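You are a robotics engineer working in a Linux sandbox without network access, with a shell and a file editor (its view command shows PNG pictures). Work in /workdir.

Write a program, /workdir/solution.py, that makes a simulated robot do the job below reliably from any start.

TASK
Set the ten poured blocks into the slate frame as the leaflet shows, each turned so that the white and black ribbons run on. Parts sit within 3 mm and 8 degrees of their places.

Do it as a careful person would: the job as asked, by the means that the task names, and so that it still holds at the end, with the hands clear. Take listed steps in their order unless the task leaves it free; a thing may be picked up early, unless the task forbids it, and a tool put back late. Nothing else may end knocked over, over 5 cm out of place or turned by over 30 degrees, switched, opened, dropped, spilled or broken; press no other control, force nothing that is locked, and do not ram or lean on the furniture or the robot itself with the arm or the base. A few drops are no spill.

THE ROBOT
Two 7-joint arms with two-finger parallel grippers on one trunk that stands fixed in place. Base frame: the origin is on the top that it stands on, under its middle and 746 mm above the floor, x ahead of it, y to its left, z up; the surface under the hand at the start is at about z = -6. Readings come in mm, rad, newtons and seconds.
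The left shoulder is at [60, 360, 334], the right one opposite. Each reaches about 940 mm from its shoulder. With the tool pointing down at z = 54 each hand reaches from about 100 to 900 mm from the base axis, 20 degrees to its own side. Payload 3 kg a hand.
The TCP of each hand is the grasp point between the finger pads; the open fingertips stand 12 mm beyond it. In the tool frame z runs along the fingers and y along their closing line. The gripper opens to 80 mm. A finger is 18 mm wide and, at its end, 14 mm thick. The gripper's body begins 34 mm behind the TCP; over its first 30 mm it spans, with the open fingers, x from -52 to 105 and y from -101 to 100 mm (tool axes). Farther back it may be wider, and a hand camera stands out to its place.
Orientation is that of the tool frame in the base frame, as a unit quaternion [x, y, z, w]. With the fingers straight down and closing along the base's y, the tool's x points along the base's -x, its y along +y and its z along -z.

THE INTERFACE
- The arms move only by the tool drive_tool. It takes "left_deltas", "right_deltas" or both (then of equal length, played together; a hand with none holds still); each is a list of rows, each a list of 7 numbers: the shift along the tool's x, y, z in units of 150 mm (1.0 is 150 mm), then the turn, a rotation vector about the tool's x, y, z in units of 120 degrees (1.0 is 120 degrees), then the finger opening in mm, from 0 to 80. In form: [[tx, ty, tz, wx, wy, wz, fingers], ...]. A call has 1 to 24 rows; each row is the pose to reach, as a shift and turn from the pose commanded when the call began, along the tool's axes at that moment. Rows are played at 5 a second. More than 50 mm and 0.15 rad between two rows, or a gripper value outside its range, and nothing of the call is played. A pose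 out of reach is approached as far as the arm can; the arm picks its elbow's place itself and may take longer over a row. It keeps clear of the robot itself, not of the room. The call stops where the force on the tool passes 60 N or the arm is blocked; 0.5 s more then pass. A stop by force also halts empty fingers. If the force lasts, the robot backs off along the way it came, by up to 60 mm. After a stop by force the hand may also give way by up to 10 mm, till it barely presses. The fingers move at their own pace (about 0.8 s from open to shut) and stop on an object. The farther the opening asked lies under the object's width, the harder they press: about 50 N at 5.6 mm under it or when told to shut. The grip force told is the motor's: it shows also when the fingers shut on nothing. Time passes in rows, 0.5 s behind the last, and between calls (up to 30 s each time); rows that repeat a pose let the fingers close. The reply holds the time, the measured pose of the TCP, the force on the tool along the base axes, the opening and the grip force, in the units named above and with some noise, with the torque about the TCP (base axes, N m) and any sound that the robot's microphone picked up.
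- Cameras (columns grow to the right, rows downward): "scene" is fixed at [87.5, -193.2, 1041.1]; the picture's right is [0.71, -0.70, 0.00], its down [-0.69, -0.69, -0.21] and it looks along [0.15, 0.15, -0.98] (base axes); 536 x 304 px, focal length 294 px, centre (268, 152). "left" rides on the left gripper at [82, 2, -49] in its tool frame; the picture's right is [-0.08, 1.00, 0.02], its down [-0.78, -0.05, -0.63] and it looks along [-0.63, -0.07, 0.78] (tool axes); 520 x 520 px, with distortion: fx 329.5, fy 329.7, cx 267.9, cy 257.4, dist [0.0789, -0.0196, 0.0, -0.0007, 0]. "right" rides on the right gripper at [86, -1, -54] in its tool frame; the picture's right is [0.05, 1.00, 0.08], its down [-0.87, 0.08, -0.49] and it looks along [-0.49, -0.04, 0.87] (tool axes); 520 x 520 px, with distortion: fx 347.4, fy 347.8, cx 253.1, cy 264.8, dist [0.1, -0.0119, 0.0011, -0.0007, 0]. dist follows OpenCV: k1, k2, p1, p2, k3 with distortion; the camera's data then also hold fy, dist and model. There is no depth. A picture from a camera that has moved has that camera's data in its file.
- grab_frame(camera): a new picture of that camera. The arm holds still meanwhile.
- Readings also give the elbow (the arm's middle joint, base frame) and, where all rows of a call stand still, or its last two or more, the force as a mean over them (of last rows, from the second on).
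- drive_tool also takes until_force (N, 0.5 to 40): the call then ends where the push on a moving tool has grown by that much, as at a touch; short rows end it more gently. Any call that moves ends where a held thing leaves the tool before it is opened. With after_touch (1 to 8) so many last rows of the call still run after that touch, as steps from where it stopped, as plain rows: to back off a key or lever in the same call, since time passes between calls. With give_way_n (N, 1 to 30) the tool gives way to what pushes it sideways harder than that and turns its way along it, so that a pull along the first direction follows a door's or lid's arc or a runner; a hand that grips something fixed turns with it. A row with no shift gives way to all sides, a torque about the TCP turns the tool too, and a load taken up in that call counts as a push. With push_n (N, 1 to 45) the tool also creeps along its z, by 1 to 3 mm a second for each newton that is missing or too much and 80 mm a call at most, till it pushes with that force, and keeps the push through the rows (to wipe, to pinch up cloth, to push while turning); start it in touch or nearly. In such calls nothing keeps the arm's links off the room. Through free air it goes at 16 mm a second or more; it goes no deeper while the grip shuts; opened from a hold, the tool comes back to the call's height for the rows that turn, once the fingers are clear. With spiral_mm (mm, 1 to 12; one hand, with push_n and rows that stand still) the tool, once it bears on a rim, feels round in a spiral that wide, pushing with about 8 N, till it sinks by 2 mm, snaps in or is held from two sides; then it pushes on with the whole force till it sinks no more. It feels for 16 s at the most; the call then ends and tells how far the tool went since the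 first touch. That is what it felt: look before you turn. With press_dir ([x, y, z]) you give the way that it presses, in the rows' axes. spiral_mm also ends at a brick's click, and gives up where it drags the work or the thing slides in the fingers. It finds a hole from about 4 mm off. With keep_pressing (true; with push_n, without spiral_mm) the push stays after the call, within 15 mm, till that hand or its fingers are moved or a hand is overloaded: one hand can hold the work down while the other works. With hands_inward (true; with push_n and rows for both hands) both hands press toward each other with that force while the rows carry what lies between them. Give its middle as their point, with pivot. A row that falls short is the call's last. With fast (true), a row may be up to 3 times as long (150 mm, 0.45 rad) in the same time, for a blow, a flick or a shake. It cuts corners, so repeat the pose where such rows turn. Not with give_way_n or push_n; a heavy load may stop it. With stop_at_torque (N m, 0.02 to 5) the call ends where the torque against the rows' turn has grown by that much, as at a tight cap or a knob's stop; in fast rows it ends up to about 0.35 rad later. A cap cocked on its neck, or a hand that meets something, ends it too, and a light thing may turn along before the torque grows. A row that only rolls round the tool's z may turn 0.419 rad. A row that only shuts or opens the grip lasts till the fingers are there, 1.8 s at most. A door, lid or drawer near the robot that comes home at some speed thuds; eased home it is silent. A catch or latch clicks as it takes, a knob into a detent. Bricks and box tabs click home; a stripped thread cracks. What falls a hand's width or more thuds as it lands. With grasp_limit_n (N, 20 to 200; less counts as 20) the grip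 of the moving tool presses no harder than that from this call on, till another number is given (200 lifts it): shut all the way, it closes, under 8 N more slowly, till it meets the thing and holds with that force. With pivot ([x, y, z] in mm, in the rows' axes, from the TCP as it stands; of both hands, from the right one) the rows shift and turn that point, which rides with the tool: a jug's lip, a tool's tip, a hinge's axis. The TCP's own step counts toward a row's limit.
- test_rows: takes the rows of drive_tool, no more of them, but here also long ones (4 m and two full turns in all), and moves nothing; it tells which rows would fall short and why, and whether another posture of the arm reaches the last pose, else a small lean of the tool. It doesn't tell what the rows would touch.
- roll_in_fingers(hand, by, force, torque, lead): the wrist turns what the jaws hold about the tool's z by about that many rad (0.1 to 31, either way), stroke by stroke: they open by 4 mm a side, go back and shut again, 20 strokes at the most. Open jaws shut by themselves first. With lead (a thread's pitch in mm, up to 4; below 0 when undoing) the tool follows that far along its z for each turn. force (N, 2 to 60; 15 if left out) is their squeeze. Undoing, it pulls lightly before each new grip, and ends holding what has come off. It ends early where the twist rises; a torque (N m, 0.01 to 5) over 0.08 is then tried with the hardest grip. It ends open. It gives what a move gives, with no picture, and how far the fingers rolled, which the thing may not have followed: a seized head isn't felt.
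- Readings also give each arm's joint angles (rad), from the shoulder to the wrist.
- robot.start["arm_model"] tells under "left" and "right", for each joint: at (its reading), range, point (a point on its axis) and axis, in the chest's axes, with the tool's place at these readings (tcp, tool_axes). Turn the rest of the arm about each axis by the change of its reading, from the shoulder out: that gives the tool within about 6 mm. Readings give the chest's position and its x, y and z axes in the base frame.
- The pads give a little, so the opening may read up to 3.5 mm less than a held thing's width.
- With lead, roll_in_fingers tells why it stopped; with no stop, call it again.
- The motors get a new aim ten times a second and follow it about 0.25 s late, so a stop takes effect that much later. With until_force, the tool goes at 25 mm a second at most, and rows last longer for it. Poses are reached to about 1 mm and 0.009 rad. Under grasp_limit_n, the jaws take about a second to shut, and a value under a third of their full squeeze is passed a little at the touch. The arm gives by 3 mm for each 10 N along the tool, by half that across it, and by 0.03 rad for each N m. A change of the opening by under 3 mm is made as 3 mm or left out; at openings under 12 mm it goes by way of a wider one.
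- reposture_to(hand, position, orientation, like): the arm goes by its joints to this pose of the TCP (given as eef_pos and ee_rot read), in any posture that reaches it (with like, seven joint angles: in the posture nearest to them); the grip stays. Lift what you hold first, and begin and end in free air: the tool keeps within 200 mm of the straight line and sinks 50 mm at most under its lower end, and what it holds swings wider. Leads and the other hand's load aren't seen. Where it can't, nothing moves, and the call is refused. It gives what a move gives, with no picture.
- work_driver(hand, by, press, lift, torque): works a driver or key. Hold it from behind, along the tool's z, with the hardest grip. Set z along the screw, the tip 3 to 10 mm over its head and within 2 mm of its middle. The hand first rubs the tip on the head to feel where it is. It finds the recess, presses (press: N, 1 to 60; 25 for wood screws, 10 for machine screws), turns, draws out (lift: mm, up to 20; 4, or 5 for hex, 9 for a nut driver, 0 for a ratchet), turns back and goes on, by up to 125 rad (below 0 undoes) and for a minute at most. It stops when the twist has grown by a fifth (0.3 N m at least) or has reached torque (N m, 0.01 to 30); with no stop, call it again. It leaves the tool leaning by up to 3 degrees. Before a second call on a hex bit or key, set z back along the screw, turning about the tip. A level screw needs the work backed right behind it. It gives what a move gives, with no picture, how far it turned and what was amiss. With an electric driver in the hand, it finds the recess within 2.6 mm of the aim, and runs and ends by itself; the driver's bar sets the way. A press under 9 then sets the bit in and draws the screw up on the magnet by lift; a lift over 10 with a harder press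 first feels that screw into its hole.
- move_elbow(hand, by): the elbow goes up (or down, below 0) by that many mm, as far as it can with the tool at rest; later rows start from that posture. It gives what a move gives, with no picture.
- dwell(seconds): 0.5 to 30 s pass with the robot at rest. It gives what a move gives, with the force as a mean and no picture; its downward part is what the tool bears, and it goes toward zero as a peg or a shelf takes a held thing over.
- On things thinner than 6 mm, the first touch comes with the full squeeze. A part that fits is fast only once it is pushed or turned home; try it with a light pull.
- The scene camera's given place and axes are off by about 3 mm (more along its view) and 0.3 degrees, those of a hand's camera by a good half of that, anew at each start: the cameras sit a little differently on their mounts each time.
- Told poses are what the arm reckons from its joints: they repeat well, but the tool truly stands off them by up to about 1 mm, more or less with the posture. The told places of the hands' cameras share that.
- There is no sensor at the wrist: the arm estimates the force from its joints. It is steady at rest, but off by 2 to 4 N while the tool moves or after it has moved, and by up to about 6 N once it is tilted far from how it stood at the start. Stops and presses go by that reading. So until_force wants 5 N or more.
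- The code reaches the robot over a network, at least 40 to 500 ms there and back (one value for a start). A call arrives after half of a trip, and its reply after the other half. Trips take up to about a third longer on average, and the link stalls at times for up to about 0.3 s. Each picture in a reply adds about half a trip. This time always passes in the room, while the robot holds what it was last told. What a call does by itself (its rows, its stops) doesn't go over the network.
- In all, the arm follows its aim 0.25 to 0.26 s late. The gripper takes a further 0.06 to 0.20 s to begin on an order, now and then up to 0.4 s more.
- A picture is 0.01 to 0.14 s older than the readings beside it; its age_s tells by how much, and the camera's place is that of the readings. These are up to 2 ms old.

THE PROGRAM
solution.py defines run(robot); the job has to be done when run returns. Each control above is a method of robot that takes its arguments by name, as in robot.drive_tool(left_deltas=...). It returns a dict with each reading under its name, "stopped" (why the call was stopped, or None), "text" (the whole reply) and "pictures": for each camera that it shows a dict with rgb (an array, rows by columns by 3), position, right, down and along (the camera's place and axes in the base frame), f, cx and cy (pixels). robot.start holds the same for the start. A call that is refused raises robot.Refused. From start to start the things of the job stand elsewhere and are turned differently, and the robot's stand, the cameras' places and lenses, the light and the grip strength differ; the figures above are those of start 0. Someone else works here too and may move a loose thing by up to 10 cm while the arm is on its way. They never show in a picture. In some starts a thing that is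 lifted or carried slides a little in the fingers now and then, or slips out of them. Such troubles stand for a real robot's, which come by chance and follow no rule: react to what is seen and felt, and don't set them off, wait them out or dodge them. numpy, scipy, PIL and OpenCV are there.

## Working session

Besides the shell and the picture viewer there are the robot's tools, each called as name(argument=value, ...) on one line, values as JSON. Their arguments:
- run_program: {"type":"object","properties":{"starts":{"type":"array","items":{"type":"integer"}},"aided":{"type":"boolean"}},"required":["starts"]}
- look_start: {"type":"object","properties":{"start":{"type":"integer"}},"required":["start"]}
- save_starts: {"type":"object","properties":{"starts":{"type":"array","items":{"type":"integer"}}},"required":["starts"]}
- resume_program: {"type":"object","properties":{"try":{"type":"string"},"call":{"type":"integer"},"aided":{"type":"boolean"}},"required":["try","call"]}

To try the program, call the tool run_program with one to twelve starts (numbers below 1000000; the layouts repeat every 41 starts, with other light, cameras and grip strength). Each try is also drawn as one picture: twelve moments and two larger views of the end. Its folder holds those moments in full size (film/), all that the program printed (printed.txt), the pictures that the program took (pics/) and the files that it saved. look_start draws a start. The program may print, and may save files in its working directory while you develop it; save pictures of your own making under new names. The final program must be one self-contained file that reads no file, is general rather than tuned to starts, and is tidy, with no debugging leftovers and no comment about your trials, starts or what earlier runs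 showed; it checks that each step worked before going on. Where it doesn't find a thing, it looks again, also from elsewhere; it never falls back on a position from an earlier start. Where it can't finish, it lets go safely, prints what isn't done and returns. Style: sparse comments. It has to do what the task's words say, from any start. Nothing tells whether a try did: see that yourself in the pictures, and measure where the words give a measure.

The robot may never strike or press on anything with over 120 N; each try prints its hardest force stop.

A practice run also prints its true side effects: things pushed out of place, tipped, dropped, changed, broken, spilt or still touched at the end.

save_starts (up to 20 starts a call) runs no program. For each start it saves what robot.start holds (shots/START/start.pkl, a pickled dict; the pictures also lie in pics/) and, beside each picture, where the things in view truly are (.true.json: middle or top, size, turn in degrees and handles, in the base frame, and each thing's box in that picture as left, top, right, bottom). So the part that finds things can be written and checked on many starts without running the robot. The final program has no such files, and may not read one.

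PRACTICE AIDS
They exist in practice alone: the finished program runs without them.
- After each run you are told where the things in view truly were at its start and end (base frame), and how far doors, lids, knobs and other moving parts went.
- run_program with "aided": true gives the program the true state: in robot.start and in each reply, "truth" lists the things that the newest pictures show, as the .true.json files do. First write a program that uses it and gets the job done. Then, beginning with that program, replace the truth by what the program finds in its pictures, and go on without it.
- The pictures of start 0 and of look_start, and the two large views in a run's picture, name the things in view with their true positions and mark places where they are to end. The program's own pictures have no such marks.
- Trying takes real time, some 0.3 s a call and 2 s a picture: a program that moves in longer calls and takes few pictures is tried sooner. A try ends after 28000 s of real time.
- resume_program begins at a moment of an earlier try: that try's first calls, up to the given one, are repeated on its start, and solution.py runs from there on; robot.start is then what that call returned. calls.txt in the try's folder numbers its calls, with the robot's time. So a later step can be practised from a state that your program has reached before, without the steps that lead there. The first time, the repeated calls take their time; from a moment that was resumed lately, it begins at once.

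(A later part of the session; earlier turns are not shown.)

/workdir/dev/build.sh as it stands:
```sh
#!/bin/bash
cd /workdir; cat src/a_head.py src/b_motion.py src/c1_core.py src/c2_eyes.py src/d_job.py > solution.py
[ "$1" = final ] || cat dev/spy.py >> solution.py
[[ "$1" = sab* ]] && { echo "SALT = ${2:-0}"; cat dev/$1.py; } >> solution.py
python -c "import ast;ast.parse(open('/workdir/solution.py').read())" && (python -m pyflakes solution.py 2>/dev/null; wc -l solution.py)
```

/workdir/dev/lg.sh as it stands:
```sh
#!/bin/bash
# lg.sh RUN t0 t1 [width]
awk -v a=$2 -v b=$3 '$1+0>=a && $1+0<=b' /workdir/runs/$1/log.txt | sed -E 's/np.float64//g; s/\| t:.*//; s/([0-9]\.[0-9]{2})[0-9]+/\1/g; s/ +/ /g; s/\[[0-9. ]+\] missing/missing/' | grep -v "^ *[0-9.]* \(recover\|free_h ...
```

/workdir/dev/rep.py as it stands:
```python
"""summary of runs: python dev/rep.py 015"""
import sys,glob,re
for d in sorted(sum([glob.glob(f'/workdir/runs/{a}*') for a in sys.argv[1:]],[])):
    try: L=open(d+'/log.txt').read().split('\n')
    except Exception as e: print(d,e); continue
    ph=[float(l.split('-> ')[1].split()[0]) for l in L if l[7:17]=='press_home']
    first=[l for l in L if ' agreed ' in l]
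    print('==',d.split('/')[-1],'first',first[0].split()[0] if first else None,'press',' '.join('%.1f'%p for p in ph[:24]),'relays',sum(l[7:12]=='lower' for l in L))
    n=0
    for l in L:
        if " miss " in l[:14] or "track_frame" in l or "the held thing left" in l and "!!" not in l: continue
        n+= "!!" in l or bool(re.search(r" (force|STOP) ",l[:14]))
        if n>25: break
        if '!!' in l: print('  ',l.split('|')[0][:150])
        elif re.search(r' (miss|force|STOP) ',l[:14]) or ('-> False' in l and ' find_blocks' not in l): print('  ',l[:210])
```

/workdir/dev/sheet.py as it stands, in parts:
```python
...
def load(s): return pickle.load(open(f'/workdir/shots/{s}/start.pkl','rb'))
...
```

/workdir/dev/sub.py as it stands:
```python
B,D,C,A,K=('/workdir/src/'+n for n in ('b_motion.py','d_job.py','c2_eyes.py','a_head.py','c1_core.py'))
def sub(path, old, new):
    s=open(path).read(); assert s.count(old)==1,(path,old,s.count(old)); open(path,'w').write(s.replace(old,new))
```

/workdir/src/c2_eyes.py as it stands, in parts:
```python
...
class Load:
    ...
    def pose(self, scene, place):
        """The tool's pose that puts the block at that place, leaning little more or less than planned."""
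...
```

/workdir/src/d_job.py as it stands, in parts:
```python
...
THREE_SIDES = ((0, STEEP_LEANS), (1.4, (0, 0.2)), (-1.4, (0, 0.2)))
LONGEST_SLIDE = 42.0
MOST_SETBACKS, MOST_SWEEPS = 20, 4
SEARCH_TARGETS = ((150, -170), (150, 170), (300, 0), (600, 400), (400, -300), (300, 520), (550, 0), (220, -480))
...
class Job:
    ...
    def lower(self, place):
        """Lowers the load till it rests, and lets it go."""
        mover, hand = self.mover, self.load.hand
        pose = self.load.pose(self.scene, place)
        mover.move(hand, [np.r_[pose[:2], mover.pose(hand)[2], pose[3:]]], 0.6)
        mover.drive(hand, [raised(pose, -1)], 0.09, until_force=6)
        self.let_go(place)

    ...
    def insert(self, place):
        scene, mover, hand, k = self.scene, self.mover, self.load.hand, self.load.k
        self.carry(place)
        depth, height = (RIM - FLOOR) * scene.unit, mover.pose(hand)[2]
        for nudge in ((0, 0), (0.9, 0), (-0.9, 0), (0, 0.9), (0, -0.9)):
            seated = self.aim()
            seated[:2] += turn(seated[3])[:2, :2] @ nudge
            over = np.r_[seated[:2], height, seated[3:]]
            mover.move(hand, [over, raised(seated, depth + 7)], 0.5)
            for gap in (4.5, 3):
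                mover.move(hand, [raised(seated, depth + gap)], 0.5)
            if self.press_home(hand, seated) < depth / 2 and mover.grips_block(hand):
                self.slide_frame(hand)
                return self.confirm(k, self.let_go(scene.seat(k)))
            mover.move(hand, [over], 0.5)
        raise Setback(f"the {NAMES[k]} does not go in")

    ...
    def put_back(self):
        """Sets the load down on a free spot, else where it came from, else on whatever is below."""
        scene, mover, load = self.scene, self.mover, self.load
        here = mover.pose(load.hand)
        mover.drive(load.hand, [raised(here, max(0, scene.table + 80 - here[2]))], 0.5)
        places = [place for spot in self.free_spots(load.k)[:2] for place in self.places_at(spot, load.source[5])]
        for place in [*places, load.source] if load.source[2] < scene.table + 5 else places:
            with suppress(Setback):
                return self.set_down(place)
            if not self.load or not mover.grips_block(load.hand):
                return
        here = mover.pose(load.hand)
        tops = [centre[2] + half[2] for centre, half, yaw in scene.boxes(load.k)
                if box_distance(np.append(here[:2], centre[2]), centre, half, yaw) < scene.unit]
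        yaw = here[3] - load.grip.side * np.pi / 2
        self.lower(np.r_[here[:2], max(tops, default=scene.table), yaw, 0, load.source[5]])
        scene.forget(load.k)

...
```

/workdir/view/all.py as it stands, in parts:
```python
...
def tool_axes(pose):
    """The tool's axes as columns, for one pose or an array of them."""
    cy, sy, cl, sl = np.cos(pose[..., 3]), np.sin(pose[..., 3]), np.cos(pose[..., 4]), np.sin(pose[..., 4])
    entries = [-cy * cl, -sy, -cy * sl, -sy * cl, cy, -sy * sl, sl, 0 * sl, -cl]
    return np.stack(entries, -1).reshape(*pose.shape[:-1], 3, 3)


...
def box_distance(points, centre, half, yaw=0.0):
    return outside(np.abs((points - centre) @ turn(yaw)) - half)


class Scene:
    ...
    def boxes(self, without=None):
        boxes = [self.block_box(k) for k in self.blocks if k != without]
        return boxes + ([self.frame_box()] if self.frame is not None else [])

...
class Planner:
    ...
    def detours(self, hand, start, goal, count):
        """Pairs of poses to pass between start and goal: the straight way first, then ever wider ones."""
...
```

```bash
cd /workdir; sed -i "s/if \" miss \" in l\[:14\] or/if \" miss \" in l[:14] or \" clings \" in l and '-> False' in l or/" dev/rep.py; python dev/rep.py 036 | cut -c1-170; t=$(grep "does not go in" runs/036_start135/log.txt | head -1 | awk '{print int($1)}'); dev/lg.sh 036_start135 $((t-50)) $((t+80)) 185 | grep "press_home\|locate_load\|track_frame\|pick"
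```

```text
== 036_start133 first 78.0 press 2.3 1.6 1.2 1.6 0.5 0.6 0.6 0.8 0.8 relays 1
    101.0 !! work the low red block is not in the fingers as it should be 
    167.3 !! pick the left hand fell short: stopped in row 5 (left hand): the held thing left the tool; the commanded pose is now the measured one 
    417.8 !! pick the left hand fell short: stopped in row 5 (left hand): the held thing left the tool; the commanded pose is now the measured one 
    451.0 locate_block [v49 9] -> False S[0.14 0.14] [ 231.14 -160.27   -6.47    0.02    0.      0.  ]err[-69.86 -20.27  -0.53  -3.71] tilt0
    451.0 pick [9 T(37 left [3, 0, 0, False] 64 False)] -> False  
    638.8 !! work the right hand fell short: stopped in row 1 (right hand): the held thing left the tool; the commanded pose is now the measured one 
== 036_start134 first 60.1 press 1.6 1.0 0.3 0.4 2.1 0.7 0.2 0.3 0.6 0.5 relays 0
     97.9 locate_block [v16 7] -> False S[0.70 0.71 0.20 0.20] [ 237.98 -113.89   -7.13   -0.97    0.      0.  ]err[ 9.98 55.11 -1.75 -0.45] tilt0
     97.9 pick [7 T(42 left [0, 0.3, 0, False] 57 False)] -> False  
== 036_start135 first 84.9 press 0.8 1.8 0.3 1.4 0.6 0.7 -0.4 10.8 5.8 6.6 6.6 5.7 6.0 -0.0 0.7 0.6 relays 1
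    406.4 !! work the tall green block does not go in 
== 036_start136 first 63.5 press 0.7 2.0 1.2 1.6 1.3 1.1 2.2 0.8 0.3 0.2 relays 1
== 036_start137 first 63.1 press 2.3 2.4 1.5 2.2 3.1 1.6 0.1 1.4 0.9 0.4 relays 0
    132.0 !! work the left hand fell short: stopped in row 4 (left hand): the held thing left the tool; the commanded pose is now the measured one 
    187.4 pick [3 T(39 right [0, 0, 0, False] 58 False)] -> False  
== 036_start138 first 52.0 press 3.9 3.9 4.7 4.4 3.5 1.5 2.4 0.8 1.2 1.1 0.0 0.6 0.7 0.3 relays 2
    164.7 !! set_down there is no way to carry the low blue block 
    166.8 !! set_down there is no way to carry the low blue block 
    166.8 !! set_down there is no way to carry the low blue block 
    166.8 !! set_down there is no way to carry the low blue block 
    166.8 !! set_down there is no way to carry the low blue block 
    166.8 !! set_down there is no way to carry the low blue block 
    166.8 !! set_down there is no way to carry the low blue block 
    166.8 !! set_down there is no way to carry the low blue block 
    166.8 !! set_down there is no way to carry the low blue block 
    166.8 !! set_down there is no way to carry the low blue block 
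    276.6 pick [0 T(59 left [1, 0, 0, False] 58 False)] -> False  
== 036_start139 first 52.3 press 1.8 2.8 2.0 1.3 0.5 1.1 0.6 0.9 2.4 0.9 relays 1
    114.2 pick [4 T(76 left [2, 0, 0, False] 58 False)] -> False  
    121.6 pick [4 T(59 left [2, 0, 0, False] 58 False)] -> False  
    297.1 !! work there is no way to carry the tall green block 
    299.0 !! set_down there is no way to carry the tall green block 
== 036_start141 first 51.3 press 1.5 1.5 0.6 1.5 2.0 1.2 0.4 0.9 1.3 6.2 5.7 0.2 relays 1
    194.9 pick [0 T(27 right [2, 0, 0, False] 62 False)] -> False  
    305.3 !! work the right hand fell short: stopped in row 9 (right hand): the held thing left the tool; the commanded pose is now the measured one 
 357.3 pick [5 T(49 left [3, 0, 0, False] 63 False)] -> True 
 364.2 locate_load [v37 L(5 [-0.85 0.61 16.59] [0.09 0.02 0.56])] -> True S[0.60 0.61 0.61 0.62] err[-1.3 -0.7 -1.5 -0.2] tilt0
 364.2 track_frame [[v37]] -> True S[0.65 0.65 0.33 0.25 0.28 0.23] [426.02 21.94 274.44 -1.83 49.3 ] err[ 0.02 -1.06 0.42]
 369.7 press_home [left [405.29 20.95 44.02 -3.05 -0. ]] -> 10.78 [-0.29 -0.15 10.78 -0. 0. ][-1.2, -0.8, 2.8]
 371.0 locate_load [v38 L(5 [-0.37 0.57 21.86] [ 0.29 -1.44 0.85])] -> True S[0.27 0.27 0.64 0.67] err[-1.38 -0.43 -1.97 -0.79] tilt0
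 371.0 track_frame [[v38]] -> True S[0.66 0.67 0.25 0.18 0.28 0.19] [426.6 21.44 274.57 -1.77 49.3 ] err[ 0.6 -1.56 0.55]
 378.2 press_home [left [403.95 20.2 49.36 -3.05 0.03]] -> 5.84 [-0.05 1. 5.84 -0. 0. ][0.2, 0.8, 0.7]
 379.5 locate_load [v39 L(5 [-1.11 0.48 22.02] [ 0.45 -1.54 0.78])] -> True S[0.65 0.65 0.65 0.65] err[-1.69 -0.81 -2.04 -0.38] tilt1
 379.5 track_frame [[v39]] -> True S[0.69 0.69 0.27 0.18 0.29 0.21] [426.49 21.06 274.51 -1.89 49.3 ] err[ 0.49 -1.94 0.49]
 386.8 press_home [left [406.33 19.98 49.41 -3.05 0.03]] -> 6.59 [ 0.07 0.32 6.59 0. -0. ][0.1, -1.6, 0.9]
 388.0 locate_load [v40 L(5 [-0.89 0.63 21.71] [ 0.42 -1.75 0.88])] -> True S[0.66 0.69 0.68 0.64] err[-1.44 -0.03 -1.63 -0.6 ] tilt1
 388.0 track_frame [[v40]] -> True S[0.63 0.63 0.35 0.27 0.30 0.22] [425.49 22.04 274.49 -2.35 49.3 ] err[-0.51 -0.96 0.47]
 396.6 press_home [left [404.21 20.1 48.63 -3.05 0.03]] -> 6.57 [-0.01 0.6 6.57 -0. -0. ][0.5, -1.4, 1.4]
 397.8 locate_load [v41 L(5 [-0.76 0.58 21.92] [ 0.51 -1.7 0.9 ])] -> True S[0.63 0.71 0.63 0.64] err[-1.56 -0.41 -1.73 -1.16] tilt2
 397.8 track_frame [[v41]] -> True S[0.63 0.62 0.37 0.25 0.31 0.20] [425.52 21.57 274.51 -2.64 49.3 ] err[-0.48 -1.43 0.49]
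 405.2 press_home [left [403.97 21.36 48.55 -3.05 0.03]] -> 5.65 [-0.27 0.24 5.65 0. -0. ][0.0, -1.4, -0.1]
 411.2 locate_load [v42 L(5 [-0.67 0.33 21.67] [ 0.22 -1.04 0.46])] -> True S[0.69 0.70 0.69 0.70] err[-1.41 -0.56 -1.27 -0.22] tilt1
 436.6 track_frame [[v44 v45]] -> True S[0.78 0.78 0.44 0.30 0.42 0.29] [425.47 23.66 274.42 -2.79 49.3 ] err[-0.53 0.66 0.4 ]
 442.9 track_frame [[v46]] -> True S[0.89 0.89 0.50 0.20 0.55 0.25] [426.19 23.57 274.4 -3.02 49.3 ] err[0.19 0.57 0.38]
 459.6 pick [5 T(30 right [0, 0, 0, False] 63 False)] -> True 
 462.9 locate_load [v48 L(5 [-0.08 0.11 25.03] [ 0.01 -1.57 -0.32])] -> True S[0.18 0.17 0.52 0.56] err[ 0.72 -1.03 -1.63 0.77] tilt1
 462.9 track_frame [[v48]] -> True S[0.79 0.79 0.44 0.26 0.48 0.19] [426.65 23.19 274.38 -3.53 49.3 ] err[0.65 0.19 0.36]
 470.3 press_home [right [405.05 20.94 50.75 -1.5 0.03]] -> 5.95 [ 0.45 -0.04 5.95 0. 0. ][1.4, 0.4, -0.5]
 471.5 locate_load [v49 L(5 [-0.18 0.82 25.13] [-0.15 -1.68 -0.51])] -> True S[0.56 0.57 0.56 0.57] err[ 0.41 -0.25 -2.23 0.24] tilt0
 471.5 track_frame [[v49]] -> True S[0.73 0.73 0.43 0.31 0.46 0.17] [426.76 23.35 274.38 -3.57 49.3 ] err[0.76 0.35 0.36]
 478.0 press_home [right [404.51 20.2 50.82 -1.5 0.03]] -> -0.02 [ 0.29 0.7 -0.02 0. -0.01][-1.1, -0.8, 2.7]
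 480.9 track_frame [[v50]] -> True S[0.83 0.83 0.46 0.29 0.57 0.26] [426.83 23.51 274.49 -3.61 49.3 ] err[0.83 0.51 0.47]
```

```bash
cd /workdir; dev/lg.sh 036_start138 145 235 185 | grep -v "lumps\|find_blocks\|track_frame\|clings" | uniq | head -24; echo; dev/lg.sh 036_start139 275 345 185 | grep -v "lumps\|find_blocks\|track_frame\|clings" | head -16; sed -n '/^class Planner/,$p' src/b_motion.py
```

```text
 145.7 press_home [left [491.19 136.65 28.32 -1.01 0.01]] -> 2.38 [-0.29 -0.15 2.38 -0. 0. ][-1.3, -0.5, -1.1]
 148.2 locate_block [v24 4] -> True S[0.67 0.68 0.62 0.62 0.52 0.58 0.61 0.61] [491.4 135.99 9.42 -2.59 0. 0. ]err[ 0.4 -1.01 1.02 -0.46] tilt0
 148.2 confirm [4 v24] -> None 
 152.8 agreed -> None 
 152.8 agreed -> T(173 left [1, 0.85, 14, True] 58 False) 
 158.6 locate_block [v25 3] -> True S[0.73 0.74] [ 44.41 234.52 -3.87 2.5 0. 0. ]err[-1.59 1.52 -1.27 0.13] tilt0
 164.7 pick [3 T(173 left [1, 0.85, 14, True] 58 False)] -> True 
 164.7 !! set_down there is no way to carry the low blue block 
 166.8 !! set_down there is no way to carry the low blue block 
 175.1 lower [[ 31.6 207.8 -2.27 -3.79 0. 0. ]] -> None 
 196.2 inspect [[[v27 v28]]] -> None {8, 4, 7}
 206.7 find_stray [[v30] [ 31.96 206.44 -2.15 2.44 0. 0. ]] -> True S[0.17 0.18 0.66 0.68 0.58 0.59 0.56 0.60] 3:[ 31.21 206.72 -2.14 2.47 0. 0. ] err[-0.79 -0.28 0.46 -1.3 ] tilt0
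 206.7 search_at [[ 31.6 207.8 -2.27 -3.79 0. 0. ]] -> [[ 31.96 206.44 -2.15 2.44 0. 0. ]] 
 206.7 agreed -> None 
 206.7 agreed -> T(133 left [2, 0.85, 14, True] 58 False) 
 215.0 locate_block [v31 3] -> True S[0.70 0.73] [ 32.12 207.08 -1.56 2.49 0. 0. ]err[ 0.12 0.08 1.04 -0.4 ] tilt0
 221.6 pick [3 T(133 left [2, 0.85, 14, True] 58 False)] -> True 
 225.3 locate_load [v32 L(3 [ 0.92 0.37 22.76] [-0.01 1.71 0.2 ])] -> True S[0.70 0.70 0.80 0.79] err[-0.96 -0.56 -2.28 -0.89] tilt0
 232.0 lower [[360. 280. -2.15 6.83 0. 0. ]] -> None 
 232.0 set_down [[360. 280. -2.15 6.83 0. 0. ]] -> None 

 277.1 press_home [right [400.72 177.62 35.02 1.57 -0.01]] -> 0.58 [ 0.78 0.48 0.58 -0. -0. ][-0.4, -0.3, 1.8]
 279.5 locate_block [v33 6] -> True S[0.57 0.61 0.69 0.72 0.58 0.60 0.69 0.72] [401.15 176.78 2.58 -1.57 0. 0. ]err[-0.85 -0.22 -0.62 0.28] tilt0
 279.5 confirm [6 v33] -> None 
 283.0 agreed -> T(81 left [1, -0.3, 0, False] 58 False) 
 290.3 locate_block [v34 5] -> True S[0.72 0.73] [232.01 517.76 -7.87 2.87 0. 0. ]err[-0.99 -1.24 -0.06 0.43] tilt0
 297.1 pick [5 T(81 left [1, -0.3, 0, False] 58 False)] -> True 
 297.1 !! work there is no way to carry the tall green block 
 299.0 !! set_down there is no way to carry the tall green block 
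 306.1 locate_load [v35 L(5 [ 9.88 0.99 23.4 ] [-0.14 0.84 -0.65])] -> True S[0.27 0.30 0.40 0.42] err[-1.26 -1.94 3.74 0.48] tilt4
 313.2 lower [[240. 40. -8.05 6.28 0. 0. ]] -> None 
 313.2 set_down [[240. 40. -8.05 6.28 0. 0. ]] -> None 
 320.5 inspect [[[v37 v38]]] -> None {0, 3, 4, 6, 7, 8, 9}
 320.5 agreed -> T(60 right [1, 0, 0, False] 58 False) 
 327.1 locate_block [v39 5] -> True S[0.78 0.78] [240.96 43.47 -8.29 -0.01 0. 0. ]err[-0.04 0.47 -0.48 -0.43] tilt0
 333.3 pick [5 T(60 right [1, 0, 0, False] 58 False)] -> True 
 336.4 locate_load [v40 L(5 [ 0.65 -0.04 16.42] [ 0.13 -0.34 -0.93])] -> True S[0.66 0.64 0.64 0.66] err[ 0.58 -0.2 -0.52 0.82] tilt1
class Planner:
    """Finds tool paths that the arm can follow clear of the room and of the robot itself."""

    STEPS_PER_LEG = 12

    def __init__(self, scene, arms):
        self.scene, self.arms = scene, arms
        self.random = np.random.default_rng(0)

    def fixed_gap(self, centres, radii):
        off_axis = np.min([np.linalg.norm(centres[..., :2] - arm.base, axis=-1) for arm in self.arms.values()], 0)
        foot = outside(np.stack([off_axis - FOOT_RADIUS, centres[..., 2] - FOOT_HEIGHT], -1))
        solid = (np.minimum(foot, box_distance(centres, *MAST_PLATE)) - radii).min(-1)
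        return np.minimum(ball_gap(centres, radii, np.vstack([MAST_BALLS, COLUMN_BALLS])), solid)

    def room_gap(self, centres, radii):
        if self.scene.leaflet is None:
            return np.full(centres.shape[:-2], 1e3)
        return (self.scene.leaflet_distance(centres) - radii).min(-1)

    def hand_gap(self, pose, opening, without):
        """Gap that hand and fingers keep to everything but one block."""
        balls = np.vstack([HAND_BALLS, finger_balls(opening)])
        centres, radii = place_balls(balls, pose), balls[:, 3]
        gaps = [(box_distance(centres, *box) - radii).min() for box in self.scene.boxes(without)]
        return min(*gaps, gaps[-1] - TIP_GAP / 2, (centres[:, 2] - radii).min() - self.scene.table,
                   self.room_gap(centres, radii) - ROOM_GAP + 2, self.fixed_gap(centres, radii) + 1)

    def way_out(self, place, margin):
        """The level shift that brings a block out from under an arm's foot, which overhangs the table."""
        base = min((arm.base for arm in self.arms.values()), key=lambda base: np.linalg.norm(place[:2] - base))
        away = place[:2] - base
        distance = outside(np.abs(away @ turn(place[3])[:2, :2]) - self.scene.unit / 2)
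        return np.r_[away / np.linalg.norm(away) * max(0, FOOT_RADIUS + margin - distance), 0, 0, 0]

    def gaps(self, hand, joints, other_joints, loaded):
        arm = self.arms[hand]
        between = [[0, 0, 18, 0.75 * self.scene.unit]] if loaded else [[0, y, 0, 16] for y in (-36, 36)]
        centres, radii = arm.balls(joints, np.vstack([HAND_BALLS, between]))
        links = len(arm.LINK_RADII)
        height = (centres[:, :links, 2] - radii[:links]).min(1) - self.scene.table
        room = np.minimum(self.room_gap(centres[:, 2:], radii[2:]), height - 60)
        other_centres, other_radii = self.arms[other(hand)].balls(other_joints[None], HAND_BALLS)
        own = np.linalg.norm(centres[:, :4, None] - centres[:, None, links - 2:], axis=-1)
        robot = np.min([self.fixed_gap(centres[:, 3:], radii[3:]),
                        ball_gap(centres[:, 3:], radii[3:], np.column_stack([other_centres[0], other_radii])),
                        (own - radii[:4, None] - radii[links - 2:]).min((1, 2))], 0)
        return room - ROOM_GAP, robot

    def is_roomy(self, hand, joints):
        centres, radii = self.arms[hand].balls(joints[None], HAND_BALLS)
        return self.room_gap(centres[:, 2:], radii[2:])[0] > 40

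    def swing_is_clear(self, hand, start, goal, other_joints):
        way = np.linspace(start, goal, 40)
        room, robot = self.gaps(hand, way, other_joints, False)
        centres, radii = self.arms[hand].balls(way, np.vstack([HAND_BALLS, finger_balls(80)]))
        lowest = (centres[..., 2] - radii).min(1)
        return all(gap.min() > min(wanted, gap[0] - 1) for gap, wanted in ((room, 25), (robot, 15), (lowest, 90)))

    def detours(self, hand, start, goal, count):
        """Pairs of poses to pass between start and goal: the straight way first, then ever wider ones."""
        base = self.arms[hand].base
        middle = (start + goal) / 2
        outward = (middle[:2] - base) / np.linalg.norm(middle[:2] - base)
        hub = np.array([*(base + 430 * outward), middle[2]])
        pairs = [(start + (goal - start) / 3, goal - (goal - start) / 3),
                 (np.r_[hub, start[3:]], np.r_[hub, goal[3:]]),
                 (np.r_[start[:2], max(start[2], 190), start[3:]], np.r_[goal[:2], max(goal[2], 190), goal[3:]])]
        while len(pairs) < count:
            shares = np.sort(self.random.uniform(0, 1, (2, 2)), 0)[:, [0, 0, 0, 1, 1]]
            pair = start + (goal - start) * shares
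            pair[:, :2] += self.random.normal(0, 1, (2, 2)) * self.random.choice([30, 70, 130])
            pair[:, 2] += self.random.choice([0, 0, 80, 200])
            pairs.append(pair)
        return pairs[:count]

    def routes(self, hand, trips, other_joints, loaded=False, detours=3):
        """For each trip (joints, start, goal, last), the routes by way of goal to last, best first."""
        owners, waypoints = [], []
        for i, (_, start, goal, last) in enumerate(trips):
            short = wrap(goal[3] - start[3])
            for spin in (short, short - np.copysign(2 * np.pi, short)):
                if abs(spin) < 5.6:
                    end = np.r_[goal[:3], start[3] + spin, goal[4]]
                    for pair in self.detours(hand, start, end, detours):
                        owners.append(i)
                        waypoints.append([start, *pair, end, end + last - goal])
        found = [[] for _ in trips]
        for first in range(0, len(owners), 150):
            batch = slice(first, first + 150)
            joints = np.array([trips[i][0] for i in owners[batch]])
            rated = self.rate(hand, joints, np.array(waypoints[batch]), other_joints, loaded)
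            for i, route in zip(owners[batch], rated):
                if route:
                    found[i].append(route)
        return [cheapest(routes) for routes in found]

    def rate(self, hand, joints, waypoints, other_joints, loaded):
        arm, steps = self.arms[hand], self.STEPS_PER_LEG
        shares = np.arange(1, steps + 1)[:, None] / steps
        paths = waypoints[:, :-1, None] + np.diff(waypoints, axis=1)[:, :, None] * shares
        history, miss = arm.follow(joints, paths.reshape(len(joints), -1, 5))
        history = np.concatenate([joints[:, None], history], 1)
        for n, way in enumerate(waypoints):
            folded = history[n, 3 * steps:, 3].max() > arm.limits[1, 3] - 0.07
            if miss[n] > 8 or folded or np.abs(np.diff(history[n], axis=0)).max() > 0.55:
                yield None
                continue
            room, robot = self.gaps(hand, history[n], other_joints, loaded)
            if room.min() < min(0, room[0] - 1) or robot.min() < min(0, robot[0] - 1):
                yield None
                continue
            slack = np.minimum(history[n] - arm.limits[0], arm.limits[1] - history[n]).min(1)
            elbow, wrist = history[n, :, 3], history[n, :, 5]
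            comforts = (room, 25, 0.5), (robot, 20, 0.6), (slack, 0.15, 120), (elbow, 0.9, 60), (wrist, 0.45, 80)
            strain = sum(weight * np.maximum(wanted - value, 0) for value, wanted, weight in comforts)
            cost = row_count(way[:-1], way[1:]).sum() + strain[steps // 2:].max() + strain[-1] + strain.mean()
            yield Route(cost, way[1:], history[n, 3 * steps])


class Grip:
    """A way to take a block: from which side, with what lean, how far off its middle and how deep."""

    def __init__(self, side, lean, shift, deep):
        self.side, self.lean, self.shift, self.deep = side, lean, shift, deep

    def pose(self, scene, k, place):
        height = HEIGHTS[k] * scene.unit
        depth = min(height - 5, 17) if self.deep else (0.175 if HEIGHTS[k] == LOW else 0.25) * scene.unit
        yaw = place[3] + self.side * np.pi / 2
        ahead = turn(yaw)[:2, 0] * (self.shift + 6 * np.sin(self.lean))
        return np.r_[place[:2] + ahead, place[2] + height - depth + tip_depth(self.lean), yaw, self.lean]

    def hover(self, scene, k, place, slanted):
        """The pose above the grip in which the block clears all others."""
        pose = self.pose(scene, k, place)
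        rise = scene.table + (FLOOR + TALL) * scene.unit + 12 - place[2]
        pose[:2] += slanted * rise * np.tan(pose[4]) * turn(pose[3])[:2, 0]
        return raised(pose, max(rise, 30))


class Tipping(Grip):
    """A way to take a tumbled block at a point in its own axes, so that it rolls as the hand leans."""

    def __init__(self, side, lean, point, roll):
        super().__init__(side, lean, np.linalg.norm(point), True)
        self.point, self.roll = point, roll

    def pose(self, scene, k, place):
        lean = self.lean + (1 - self.side) * (place[5] - self.roll)
        point = scene.block_box(k, place)[0] + block_axes(place) @ self.point
        pose = np.r_[point, place[3] + self.side * np.pi / 2, lean]
        pose[:3] -= 6 * tool_axes(pose)[:, 2]
        return pose

    def hover(self, scene, k, place, slanted):
        return raised(super().hover(scene, k, place, slanted), 15)
```

```bash
cd /workdir; awk '$2>=158 && $2<=176' runs/036_start138/calls.txt | tr '\n' ';'; echo; awk '$2>=296 && $2<=307' runs/036_start139/calls.txt | tr '\n' ';'; echo; cat dev/t25.py | head -30; grep "t: 164.7\|t: 158.6" runs/036_start138/all.txt | sed -E 's/right_eef.*//' | cut -c1-420;  sed -n '/^class Arm/,/^class Route/p' src/b_motion.py
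```

```text
123 158.6 s drive_tool;124 158.7 s grab_frame;125 160.1 s drive_tool;126 161.7 s drive_tool;127 163.1 s drive_tool;128 164.7 s drive_tool;129 165.8 s drive_tool;130 166.8 s drive_tool;131 167.1 s test_rows;132 168.8 s drive_tool;133 172.7 s drive_tool;134 173.9 s drive_tool;135 175.1 s drive_tool;136 175.2 s grab_frame;137 175.8 s test_rows;138 175.8 s test_rows;
195 297.1 s drive_tool;196 297.2 s test_rows;197 297.3 s test_rows;198 298.2 s drive_tool;199 299.0 s drive_tool;200 299.2 s test_rows;201 299.4 s test_rows;202 302.9 s drive_tool;203 306.1 s drive_tool;204 306.1 s grab_frame;205 307.0 s drive_tool;
import pickle,time
src=''.join(open('/workdir/src/'+f).read() for f in ('a_head.py','b_motion.py','c1_core.py','c2_eyes.py','d_job.py')); exec(compile(src,'all','exec'))
np.set_printoptions(suppress=True,precision=2,linewidth=170)
def rec(run,i): return pickle.load(open(f'/workdir/runs/{run}/v{i:03d}.pkl','rb'))
class Fake:
    Refused=KeyError
    def __init__(s,n): s.start=pickle.load(open(f'/workdir/shots/{n}/start.pkl','rb'))
    def test_rows(s,**kw): return dict(text='')
def job(run,i,n):
    r=rec(run,i); J=Job(Fake(n)); vars(J.scene).update(r['scene']); J.mover.state=r['state']; return J
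if __name__=='__main__':
    J=job('026_start21',14,21); M=J.mover; hand='left'; arm=M.arms[hand]; P=J.planner
    postures = [np.r_[outward * np.sign(arm.base[1]), PARKED] for outward in (0.35, 0, -0.4, -0.8, -1.1)]
    for g in postures[:2]:
        way=np.linspace(M.joints(hand),g,40); room,robot=P.gaps(hand,way,M.joints('right'),False)
        c,rad=arm.balls(way,np.vstack([HAND_BALLS,finger_balls(80)])); low=(c[...,2]-rad).min(1)
        print(P.is_roomy(hand,g),room[:20:2],robot[:20:2],low[:20:2])
    here=M.pose(hand); b=J.bearing(hand,here)
    for r,db,z,yaw in product((380,480),(-.5,0,.5),(130,280),(here[3],b)):
        g=np.r_[arm.base+r*turn(b+db)[:2,0],z,yaw,0.2]; t0=time.time()
        route,_=M.find_route(hand,[(g,g)])
        print(g,route and (round(route.cost),route.joints,[P.swing_is_clear(hand,route.joints,p,M.joints('right')) for p in postures[:3]]),'%.1f'%(time.time()-t0))
123 drive_tool drive<drive<move<pick t: 158.6 ; left_eef_pos: [29.9, 219.1, 72.7] ; left_ee_rot: [0.82, 0.398, 0.37, -0.181] ; left_contact_force: [-1.1, 1.0, -1.4] ; left_moment: [-0.12, 0.06, -0.26] ; left_opening: 58.1 ; left_finger_force: 0.0 ; left_joint angles: [0.99, 0.105, 0.939, 2.943, -0.34, 1.005, 0.042] ; left_elbow: [49.0, 255.9, 643.1] ; 
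128 drive_tool drive<drive<move<pick t: 164.7 ; left_eef_pos: [31.6, 207.8, 72.1] ; left_ee_rot: [0.815, 0.407, 0.369, -0.186] ; left_contact_force: [0.6, 0.9, -2.1] ; left_moment: [-0.13, -0.08, -0.27] ; left_opening: 43.0 ; left_finger_force: 52.8 ; left_joint angles: [0.963, 0.143, 0.923, 2.906, -0.38, 1.031, 0.065] ; left_elbow: [60.0, 245.1, 640.0] ; 
class Arm:
    """Kinematics of one arm, for many postures at once."""

    LINK_RADII = np.array([60, 60, 62, 62, 60, 60, 60, 58, 55, 52, 52], float)

    def __init__(self, name, start):
        model, chest = start["arm_model"][name], np.array(start["chest position"])
        self.at = np.array(model["at"])
        self.limits = np.array(model["range"]).T
        self.axis = np.array(model["axis"])
        self.point = np.array(model["point"]) + chest
        self.tcp = np.array(model["tcp"]) + chest
        self.tool = np.array(model["tool_axes"]).T
        self.cross = np.array([np.cross(np.eye(3), axis) for axis in self.axis])
        self.base = self.point[0, :2]

    def bearing(self, point):
        x, y = point[:2] - self.base
        return np.arctan2(y, x)

    def forward(self, joints):
        rotation, shift = np.eye(3)[None], np.zeros((len(joints), 3))
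        points, axes = np.empty((2, len(joints), 7, 3))
        for i, angle in enumerate((joints - self.at).T[:, :, None, None]):
            points[:, i], axes[:, i] = rotation @ self.point[i] + shift, rotation @ self.axis[i]
            cross = self.cross[i]
            rotation = rotation @ (np.eye(3) + np.sin(angle) * cross + (1 - np.cos(angle)) * (cross @ cross))
            shift = points[:, i] - rotation @ self.point[i]
        return rotation @ self.tcp + shift, rotation @ self.tool, points, axes

    def follow(self, joints, paths):
        """Joint angles along tool paths by least joint motion, as the robot moves, and each path's worst miss."""
        history, miss = [], np.zeros(len(paths))
        for poses in np.swapaxes(paths, 0, 1):
            wanted = tool_axes(poses)
            for _ in range(2):
                tcp, tool, points, axes = self.forward(joints)
                error = np.hstack([poses[:, :3] - tcp, 100 * np.cross(tool, wanted, axis=1).sum(2)])
                jacobian = np.concatenate([np.cross(axes, tcp[:, None] - points), 200 * axes], 2)
                step = self.least_step(jacobian, error)
                bounded = np.clip(joints + step, *self.limits) - joints
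                stuck = np.abs(bounded - step) > 1e-9
                if stuck.any():
                    bounded *= stuck
                    rest = error - np.einsum("nj,nji->ni", bounded, jacobian)
                    step = bounded + self.least_step(jacobian * ~stuck[..., None], rest)
                joints = np.clip(joints + step, *self.limits)
            miss = np.maximum(miss, np.linalg.norm(error, axis=1))
            history.append(joints)
        return np.stack(history, 1), miss

    @staticmethod
    def least_step(jacobian, error):
        square = np.swapaxes(jacobian, 1, 2) @ jacobian + 4 * np.eye(6)
        return np.clip((jacobian @ np.linalg.solve(square, error[..., None]))[..., 0], -0.5, 0.5)

    def balls(self, joints, carried):
        """Centres of the balls on the links, followed by those of the balls that the tool carries."""
        tcp, tool, points, axes = self.forward(joints)
        shoulder, upper, elbow, wrist = points[:, 1], points[:, 2] - points[:, 1], points[:, 3], points[:, 5]
        back = axes[:, 4] * np.sign(np.sum(axes[:, 4] * (elbow - wrist), 1))[:, None]
        links = [shoulder + 68 * axes[:, 1], shoulder - 68 * axes[:, 1], shoulder + 0.4 * upper, shoulder + 0.8 * upper,
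                 elbow + 55 * axes[:, 3], elbow - 55 * axes[:, 3], wrist + 270 * back,
                 wrist + 180 * back + 30 * axes[:, 5], wrist + 90 * back + 60 * axes[:, 5],
                 wrist + 75 * axes[:, 5], wrist]
        centres = np.hstack([np.stack(links, 1), tcp[:, None] + carried[:, :3] @ np.swapaxes(tool, 1, 2)])
        return centres, np.append(self.LINK_RADII, carried[:, 3])


class Route:
```

```bash
cd /workdir/dev; python - <<'E'
from sub import *
sub(D,'''        for nudge in ((0, 0), (0.9, 0), (-0.9, 0), (0, 0.9), (0, -0.9)):''','''        for nudge in NUDGES:''')
sub(D,'''LONGEST_SLIDE = 42.0
''','''NUDGES = 0.8 * np.array([[0, 0], [1, 1], [-1, -1], [1, -1], [-1, 1]])  # for a block that meets the rim
LONGEST_SLIDE = 42.0
''')
sub(D,'''        here = mover.pose(load.hand)
        tops = [centre[2] + half[2] for centre, half, yaw in scene.boxes(load.k)
                if box_distance(np.append(here[:2], centre[2]), centre, half, yaw) < scene.unit]
        yaw = here[3] - load.grip.side * np.pi / 2
        self.lower(np.r_[here[:2], max(tops, default=scene.table), yaw, 0, load.source[5]])
''','''        here = mover.pose(load.hand)
        below = (here[:3] + tool_axes(here) @ load.centre)[:2]
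        tops = [centre[2] + half[2] for centre, half, yaw in scene.boxes(load.k)
                if box_distance(np.append(below, centre[2]), centre, half, yaw) < 0.7 * scene.unit]
        yaw = here[3] - load.grip.side * np.pi / 2
        self.lower(np.r_[below, max(tops, default=scene.table), yaw, 0, load.source[5]])
''')
sub(B,'''                if abs(spin) < 5.6:
                    end = np.r_[goal[:3], start[3] + spin, goal[4]]
                    for pair in self.detours(hand, start, end, detours):
                        owners.append(i)
                        waypoints.append([start, *pair, end, end + last - goal])
''','''                end = np.r_[goal[:3], start[3] + spin, goal[4]]
                for pair in self.detours(hand, start, end, detours) if abs(spin) < 5.6 else []:
                    if abs(pair[0][3] - start[3]) < 3:  # the first turn is always made the short way round
                        owners.append(i)
                        waypoints.append([start, *pair, end, end + last - goal])
''')
E
cd ..; dev/build.sh
```

```text
2031 solution.py
```

run_program(starts=[143,145,146,148,149,150,151,152], aided=true)

```text
start 143: the program ran to its end; ended at 360 s after 246 calls; force stops 0; side effects: none; picture: runs/037_start143/film.png
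truly, at the start (base frame, mm): slate frame middle [379.0, 74.0, 1.0], turned 136.0 degrees; low purple block middle [439.0, -134.0, 0.0], turned -5.0 degrees; tall purple block middle [464.0, -204.0, 7.0], turned -125.0 degrees; tall blue block middle [261.0, -228.0, 7.0], turned -3.0 degrees; low blue block middle [254.0, -127.0, 0.0], turned -97.0 degrees; low green block middle [475.0, 271.0, 0.0], turned -153.0 degrees; tall green block middle [144.0, 6.0, 7.0], turned -1.0 degrees; tall yellow block middle [403.0, 546.0, 7.0], turned 141.0 degrees; low yellow block middle [194.0, 169.0, 0.0], turned -24.0 degrees; low red block middle [458.0, 480.0, 0.0], turned -120.0 degrees; tall red block middle [287.0, 240.0, 7.0], turned -106.0 degrees; leaflet middle [664.0, 91.0, 125.0], turned -92.0 degrees
truly, at the end (base frame, mm): slate frame middle [379.0, 74.0, 1.0], turned 136.0 degrees; low purple block middle [429.0, -20.0, 11.0], turned 136.0 degrees; tall purple block middle [465.0, 16.0, 18.0], turned 136.0 degrees; tall blue block middle [393.0, 16.0, 18.0], turned 136.0 degrees; low blue block middle [429.0, 53.0, 11.0], turned 136.0 degrees; low green block middle [357.0, 51.0, 11.0], turned 135.0 degrees; tall green block middle [392.0, 88.0, 18.0], turned 136.0 degrees; tall yellow block middle [320.0, 87.0, 18.0], turned 136.0 degrees; low yellow block middle [355.0, 124.0, 11.0], turned 136.0 degrees; low red block middle [284.0, 122.0, 11.0], turned 136.0 degrees; tall red block middle [319.0, 158.0, 18.0], turned 136.0 degrees
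All ten blocks sit in the frame as the leaflet shows.
t 360 cpu 21 pics 45

start 145: the program ran to its end; ended at 338 s after 231 calls; force stops 0; side effects: none; picture: runs/037_start145/film.png
truly, at the start (base frame, mm): slate frame middle [378.0, -46.0, 1.0], turned -91.0 degrees; low purple block middle [493.0, 151.0, 0.0], turned -71.0 degrees; tall purple block middle [425.0, 199.0, 8.0], turned -118.0 degrees; tall blue block middle [498.0, -85.0, 8.0], turned -6.0 degrees; low blue block middle [270.0, -274.0, 0.0], turned -38.0 degrees; low green block middle [204.0, 198.0, 0.0], turned -93.0 degrees; tall green block middle [496.0, -198.0, 8.0], turned 105.0 degrees; tall yellow block middle [392.0, -244.0, 8.0], turned 147.0 degrees; low yellow block middle [218.0, 54.0, 0.0], turned 23.0 degrees; low red block middle [204.0, -58.0, 0.0], turned 90.0 degrees; tall red block middle [374.0, 294.0, 8.0], turned -133.0 degrees; leaflet middle [651.0, 29.0, 132.0], turned -88.0 degrees
truly, at the end (base frame, mm): slate frame middle [378.0, -46.0, 1.0], turned -91.0 degrees; low purple block middle [414.0, 63.0, 11.0], turned -92.0 degrees; tall purple block middle [360.0, 64.0, 19.0], turned -91.0 degrees; tall blue block middle [412.0, 8.0, 19.0], turned -91.0 degrees; low blue block middle [358.0, 10.0, 11.0], turned -91.0 degrees; low green block middle [412.0, -47.0, 11.0], turned -90.0 degrees; tall green block middle [357.0, -46.0, 19.0], turned -91.0 degrees; tall yellow block middle [411.0, -101.0, 19.0], turned -91.0 degrees; low yellow block middle [357.0, -101.0, 11.0], turned -91.0 degrees; low red block middle [410.0, -156.0, 11.0], turned -91.0 degrees; tall red block middle [356.0, -156.0, 19.0], turned -91.0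 degrees
All ten blocks sit in the frame as the leaflet shows.
t 338 cpu 24 pics 44

start 146: the program ran to its end; ended at 479 s after 259 calls; force stops 0; side effects: none; picture: runs/037_start146/film.png
truly, at the start (base frame, mm): slate frame middle [378.0, -11.0, 2.0], turned -166.0 degrees; low purple block middle [314.0, -345.0, 2.0], turned 155.0 degrees; tall purple block middle [250.0, -254.0, 9.0], turned -35.0 degrees; tall blue block middle [277.0, 200.0, 9.0], turned -32.0 degrees; low blue block middle [362.0, 122.0, 2.0], turned -29.0 degrees; low green block middle [385.0, 204.0, 2.0], turned 35.0 degrees; tall green block middle [172.0, -61.0, 9.0], turned 115.0 degrees; tall yellow block middle [495.0, 310.0, 9.0], turned -85.0 degrees; low yellow block middle [373.0, -203.0, 2.0], turned 80.0 degrees; low red block middle [613.0, -319.0, 2.0], turned 29.0 degrees; tall red block middle [449.0, -191.0, 9.0], turned 127.0 degrees; leaflet middle [677.0, -48.0, 117.0], turned -88.0 degrees
truly, at the end (base frame, mm): slate frame middle [378.0, -10.0, 2.0], turned -166.0 degrees; low purple block middle [485.0, -16.0, 12.0], turned -166.0 degrees; tall purple block middle [472.0, 33.0, 19.0], turned -166.0 degrees; tall blue block middle [435.0, -29.0, 19.0], turned -166.0 degrees; low blue block middle [423.0, 20.0, 12.0], turned -166.0 degrees; low green block middle [387.0, -42.0, 12.0], turned -166.0 degrees; tall green block middle [374.0, 8.0, 19.0], turned -167.0 degrees; tall yellow block middle [337.0, -54.0, 19.0], turned -166.0 degrees; low yellow block middle [325.0, -5.0, 12.0], turned -166.0 degrees; low red block middle [288.0, -65.0, 12.0], turned -166.0 degrees; tall red block middle [276.0, -16.0, 19.0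], turned -166.0 degrees
All ten blocks sit in the frame as the leaflet shows.
t 479 cpu 23 pics 46

start 148: the program ran to its end; ended at 386 s after 266 calls; force stops 0; side effects: none; picture: runs/037_start148/film.png
truly, at the start (base frame, mm): slate frame middle [390.0, 119.0, 6.0], turned -94.0 degrees; low purple block middle [490.0, 361.0, 6.0], turned -174.0 degrees; tall purple block middle [522.0, 123.0, 14.0], turned -172.0 degrees; tall blue block middle [155.0, -9.0, 14.0], turned -50.0 degrees; low blue block middle [220.0, 212.0, 6.0], turned -113.0 degrees; low green block middle [512.0, -196.0, 6.0], turned 65.0 degrees; tall green block middle [410.0, -314.0, 14.0], turned 54.0 degrees; tall yellow block middle [285.0, 388.0, 14.0], turned -9.0 degrees; low yellow block middle [432.0, -142.0, 6.0], turned 4.0 degrees; low red block middle [545.0, 236.0, 6.0], turned 93.0 degrees; tall red block middle [531.0, -3.0, 14.0], turned 154.0 degrees; leaflet middle [683.0, 56.0, 128.0], turned -98.0 degrees
truly, at the end (base frame, mm): slate frame middle [390.0, 119.0, 6.0], turned -94.0 degrees; low purple block middle [434.0, 234.0, 18.0], turned -93.0 degrees; tall purple block middle [377.0, 236.0, 26.0], turned -94.0 degrees; tall blue block middle [431.0, 174.0, 26.0], turned -93.0 degrees; low blue block middle [372.0, 179.0, 18.0], turned -94.0 degrees; low green block middle [427.0, 117.0, 18.0], turned -95.0 degrees; tall green block middle [369.0, 120.0, 26.0], turned -94.0 degrees; tall yellow block middle [423.0, 58.0, 26.0], turned -94.0 degrees; low yellow block middle [365.0, 62.0, 18.0], turned -94.0 degrees; low red block middle [420.0, -1.0, 18.0], turned -93.0 degrees; tall red block middle [361.0, 3.0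, 26.0], turned -93.0 degrees
All ten blocks sit in the frame as the leaflet shows.
t 386 cpu 27 pics 51

start 149: the program ran to its end; ended at 440 s after 293 calls; force stops 0; side effects: none; picture: runs/037_start149/film.png
truly, at the start (base frame, mm): slate frame middle [320.0, 47.0, 3.0], turned -86.0 degrees; low purple block middle [158.0, 128.0, 3.0], turned -85.0 degrees; tall purple block middle [61.0, 212.0, 10.0], turned -68.0 degrees; tall blue block middle [189.0, -123.0, 10.0], turned -81.0 degrees; low blue block middle [139.0, -26.0, 3.0], turned 129.0 degrees; low green block middle [295.0, -399.0, 3.0], turned -53.0 degrees; tall green block middle [453.0, 252.0, 10.0], turned -180.0 degrees; tall yellow block middle [322.0, -309.0, 10.0], turned 156.0 degrees; low yellow block middle [292.0, 278.0, 3.0], turned -145.0 degrees; low red block middle [436.0, -61.0, 3.0], turned -35.0 degrees; tall red block middle [73.0, -195.0, 10.0], turned -87.0 degrees; leaflet middle [588.0, -30.0, 125.0], turned -92.0 degrees
truly, at the end (base frame, mm): slate frame middle [321.0, 46.0, 3.0], turned -86.0 degrees; low purple block middle [346.0, 147.0, 13.0], turned -86.0 degrees; tall purple block middle [297.0, 145.0, 20.0], turned -87.0 degrees; tall blue block middle [349.0, 97.0, 20.0], turned -86.0 degrees; low blue block middle [299.0, 95.0, 13.0], turned -86.0 degrees; low green block middle [353.0, 48.0, 13.0], turned -86.0 degrees; tall green block middle [302.0, 45.0, 20.0], turned -86.0 degrees; tall yellow block middle [356.0, -2.0, 20.0], turned -87.0 degrees; low yellow block middle [306.0, -4.0, 13.0], turned -86.0 degrees; low red block middle [358.0, -52.0, 13.0], turned -86.0 degrees; tall red block middle [308.0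, -55.0, 20.0], turned -87.0 degrees
Setback: the right hand fell short: out of reach
All ten blocks sit in the frame as the leaflet shows.
t 440 cpu 35 pics 52

start 150: the program ran to its end; ended at 451 s after 252 calls; force stops 0; side effects: none; picture: runs/037_start150/film.png
truly, at the start (base frame, mm): slate frame middle [399.0, -25.0, 5.0], turned -84.0 degrees; low purple block middle [200.0, 121.0, 5.0], turned 137.0 degrees; tall purple block middle [514.0, -2.0, 12.0], turned -11.0 degrees; tall blue block middle [199.0, -79.0, 12.0], turned 105.0 degrees; low blue block middle [407.0, -220.0, 5.0], turned 148.0 degrees; low green block middle [321.0, -390.0, 5.0], turned -35.0 degrees; tall green block middle [555.0, 331.0, 12.0], turned 141.0 degrees; tall yellow block middle [448.0, 469.0, 12.0], turned 123.0 degrees; low yellow block middle [409.0, 235.0, 5.0], turned -52.0 degrees; low red block middle [480.0, 199.0, 5.0], turned -90.0 degrees; tall red block middle [467.0, -277.0, 12.0], turned -79.0 degrees; leaflet middle [650.0, 68.0, 121.0], turned -86.0 degrees
truly, at the end (base frame, mm): slate frame middle [399.0, -25.0, 5.0], turned -84.0 degrees; low purple block middle [420.0, 82.0, 15.0], turned -84.0 degrees; tall purple block middle [368.0, 76.0, 22.0], turned -84.0 degrees; tall blue block middle [425.0, 30.0, 22.0], turned -84.0 degrees; low blue block middle [374.0, 26.0, 15.0], turned -84.0 degrees; low green block middle [431.0, -21.0, 15.0], turned -84.0 degrees; tall green block middle [380.0, -27.0, 22.0], turned -84.0 degrees; tall yellow block middle [437.0, -73.0, 22.0], turned -84.0 degrees; low yellow block middle [385.0, -79.0, 15.0], turned -84.0 degrees; low red block middle [442.0, -125.0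, 15.0], turned -84.0 degrees; tall red block middle [390.0, -131.0, 22.0], turned -84.0 degrees
All ten blocks sit in the frame as the leaflet shows.
t 451 cpu 22 pics 46

start 151: the program ran to its end; ended at 382 s after 259 calls; force stops 0; side effects: none; picture: runs/037_start151/film.png
truly, at the start (base frame, mm): slate frame middle [399.0, 9.0, 4.0], turned -88.0 degrees; low purple block middle [478.0, 270.0, 3.0], turned 66.0 degrees; tall purple block middle [137.0, 115.0, 11.0], turned -28.0 degrees; tall blue block middle [211.0, -36.0, 11.0], turned 84.0 degrees; low blue block middle [232.0, -336.0, 3.0], turned -19.0 degrees; low green block middle [520.0, 86.0, 3.0], turned -14.0 degrees; tall green block middle [282.0, 235.0, 11.0], turned 92.0 degrees; tall yellow block middle [458.0, -224.0, 11.0], turned -172.0 degrees; low yellow block middle [558.0, -266.0, 3.0], turned -154.0 degrees; low red block middle [241.0, 142.0, 3.0], turned -55.0 degrees; tall red block middle [327.0, -250.0, 11.0], turned -178.0 degrees; leaflet middle [675.0, 77.0, 132.0], turned -85.0 degrees
truly, at the end (base frame, mm): slate frame middle [399.0, 9.0, 4.0], turned -88.0 degrees; low purple block middle [432.0, 125.0, 15.0], turned -88.0 degrees; tall purple block middle [375.0, 123.0, 23.0], turned -88.0 degrees; tall blue block middle [433.0, 68.0, 23.0], turned -88.0 degrees; low blue block middle [376.0, 66.0, 15.0], turned -88.0 degrees; low green block middle [436.0, 10.0, 15.0], turned -88.0 degrees; tall green block middle [378.0, 9.0, 23.0], turned -88.0 degrees; tall yellow block middle [438.0, -48.0, 23.0], turned -88.0 degrees; low yellow block middle [379.0, -49.0, 15.0], turned -88.0 degrees; low red block middle [440.0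, -106.0, 15.0], turned -88.0 degrees; tall red block middle [382.0, -107.0, 23.0], turned -88.0 degrees
All ten blocks sit in the frame as the leaflet shows.
t 382 cpu 19 pics 46

start 152: the program ran to its end; ended at 413 s after 275 calls; force stops 0; side effects: none; picture: runs/037_start152/film.png
truly, at the start (base frame, mm): slate frame middle [384.0, 190.0, 7.0], turned -132.0 degrees; low purple block middle [511.0, 421.0, 7.0], turned 26.0 degrees; tall purple block middle [266.0, 328.0, 14.0], turned -139.0 degrees; tall blue block middle [266.0, -30.0, 14.0], turned 86.0 degrees; low blue block middle [103.0, -71.0, 7.0], turned 97.0 degrees; low green block middle [306.0, 391.0, 7.0], turned 20.0 degrees; tall green block middle [690.0, 398.0, 14.0], turned 128.0 degrees; tall yellow block middle [509.0, 143.0, 14.0], turned -88.0 degrees; low yellow block middle [519.0, 524.0, 7.0], turned 168.0 degrees; low red block middle [192.0, 169.0, 7.0], turned 0.0 degrees; tall red block middle [211.0, 77.0, 14.0], turned 134.0 degrees; leaflet middle [619.0, 10.0, 133.0], turned -131.0 degrees
truly, at the end (base frame, mm): slate frame middle [384.0, 190.0, 7.0], turned -132.0 degrees; low purple block middle [486.0, 250.0, 18.0], turned -132.0 degrees; tall purple block middle [444.0, 288.0, 26.0], turned -132.0 degrees; tall blue block middle [449.0, 208.0, 26.0], turned -132.0 degrees; low blue block middle [407.0, 245.0, 18.0], turned -132.0 degrees; low green block middle [411.0, 167.0, 18.0], turned -132.0 degrees; tall green block middle [369.0, 204.0, 26.0], turned -132.0 degrees; tall yellow block middle [373.0, 124.0, 26.0], turned -132.0 degrees; low yellow block middle [332.0, 162.0, 18.0], turned -131.0 degrees; low red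 block middle [336.0, 82.0, 18.0], turned -132.0 degrees; tall red block middle [294.0, 120.0, 26.0], turned -132.0 degrees
All ten blocks sit in the frame as the leaflet shows.
t 413 cpu 27 pics 51
```

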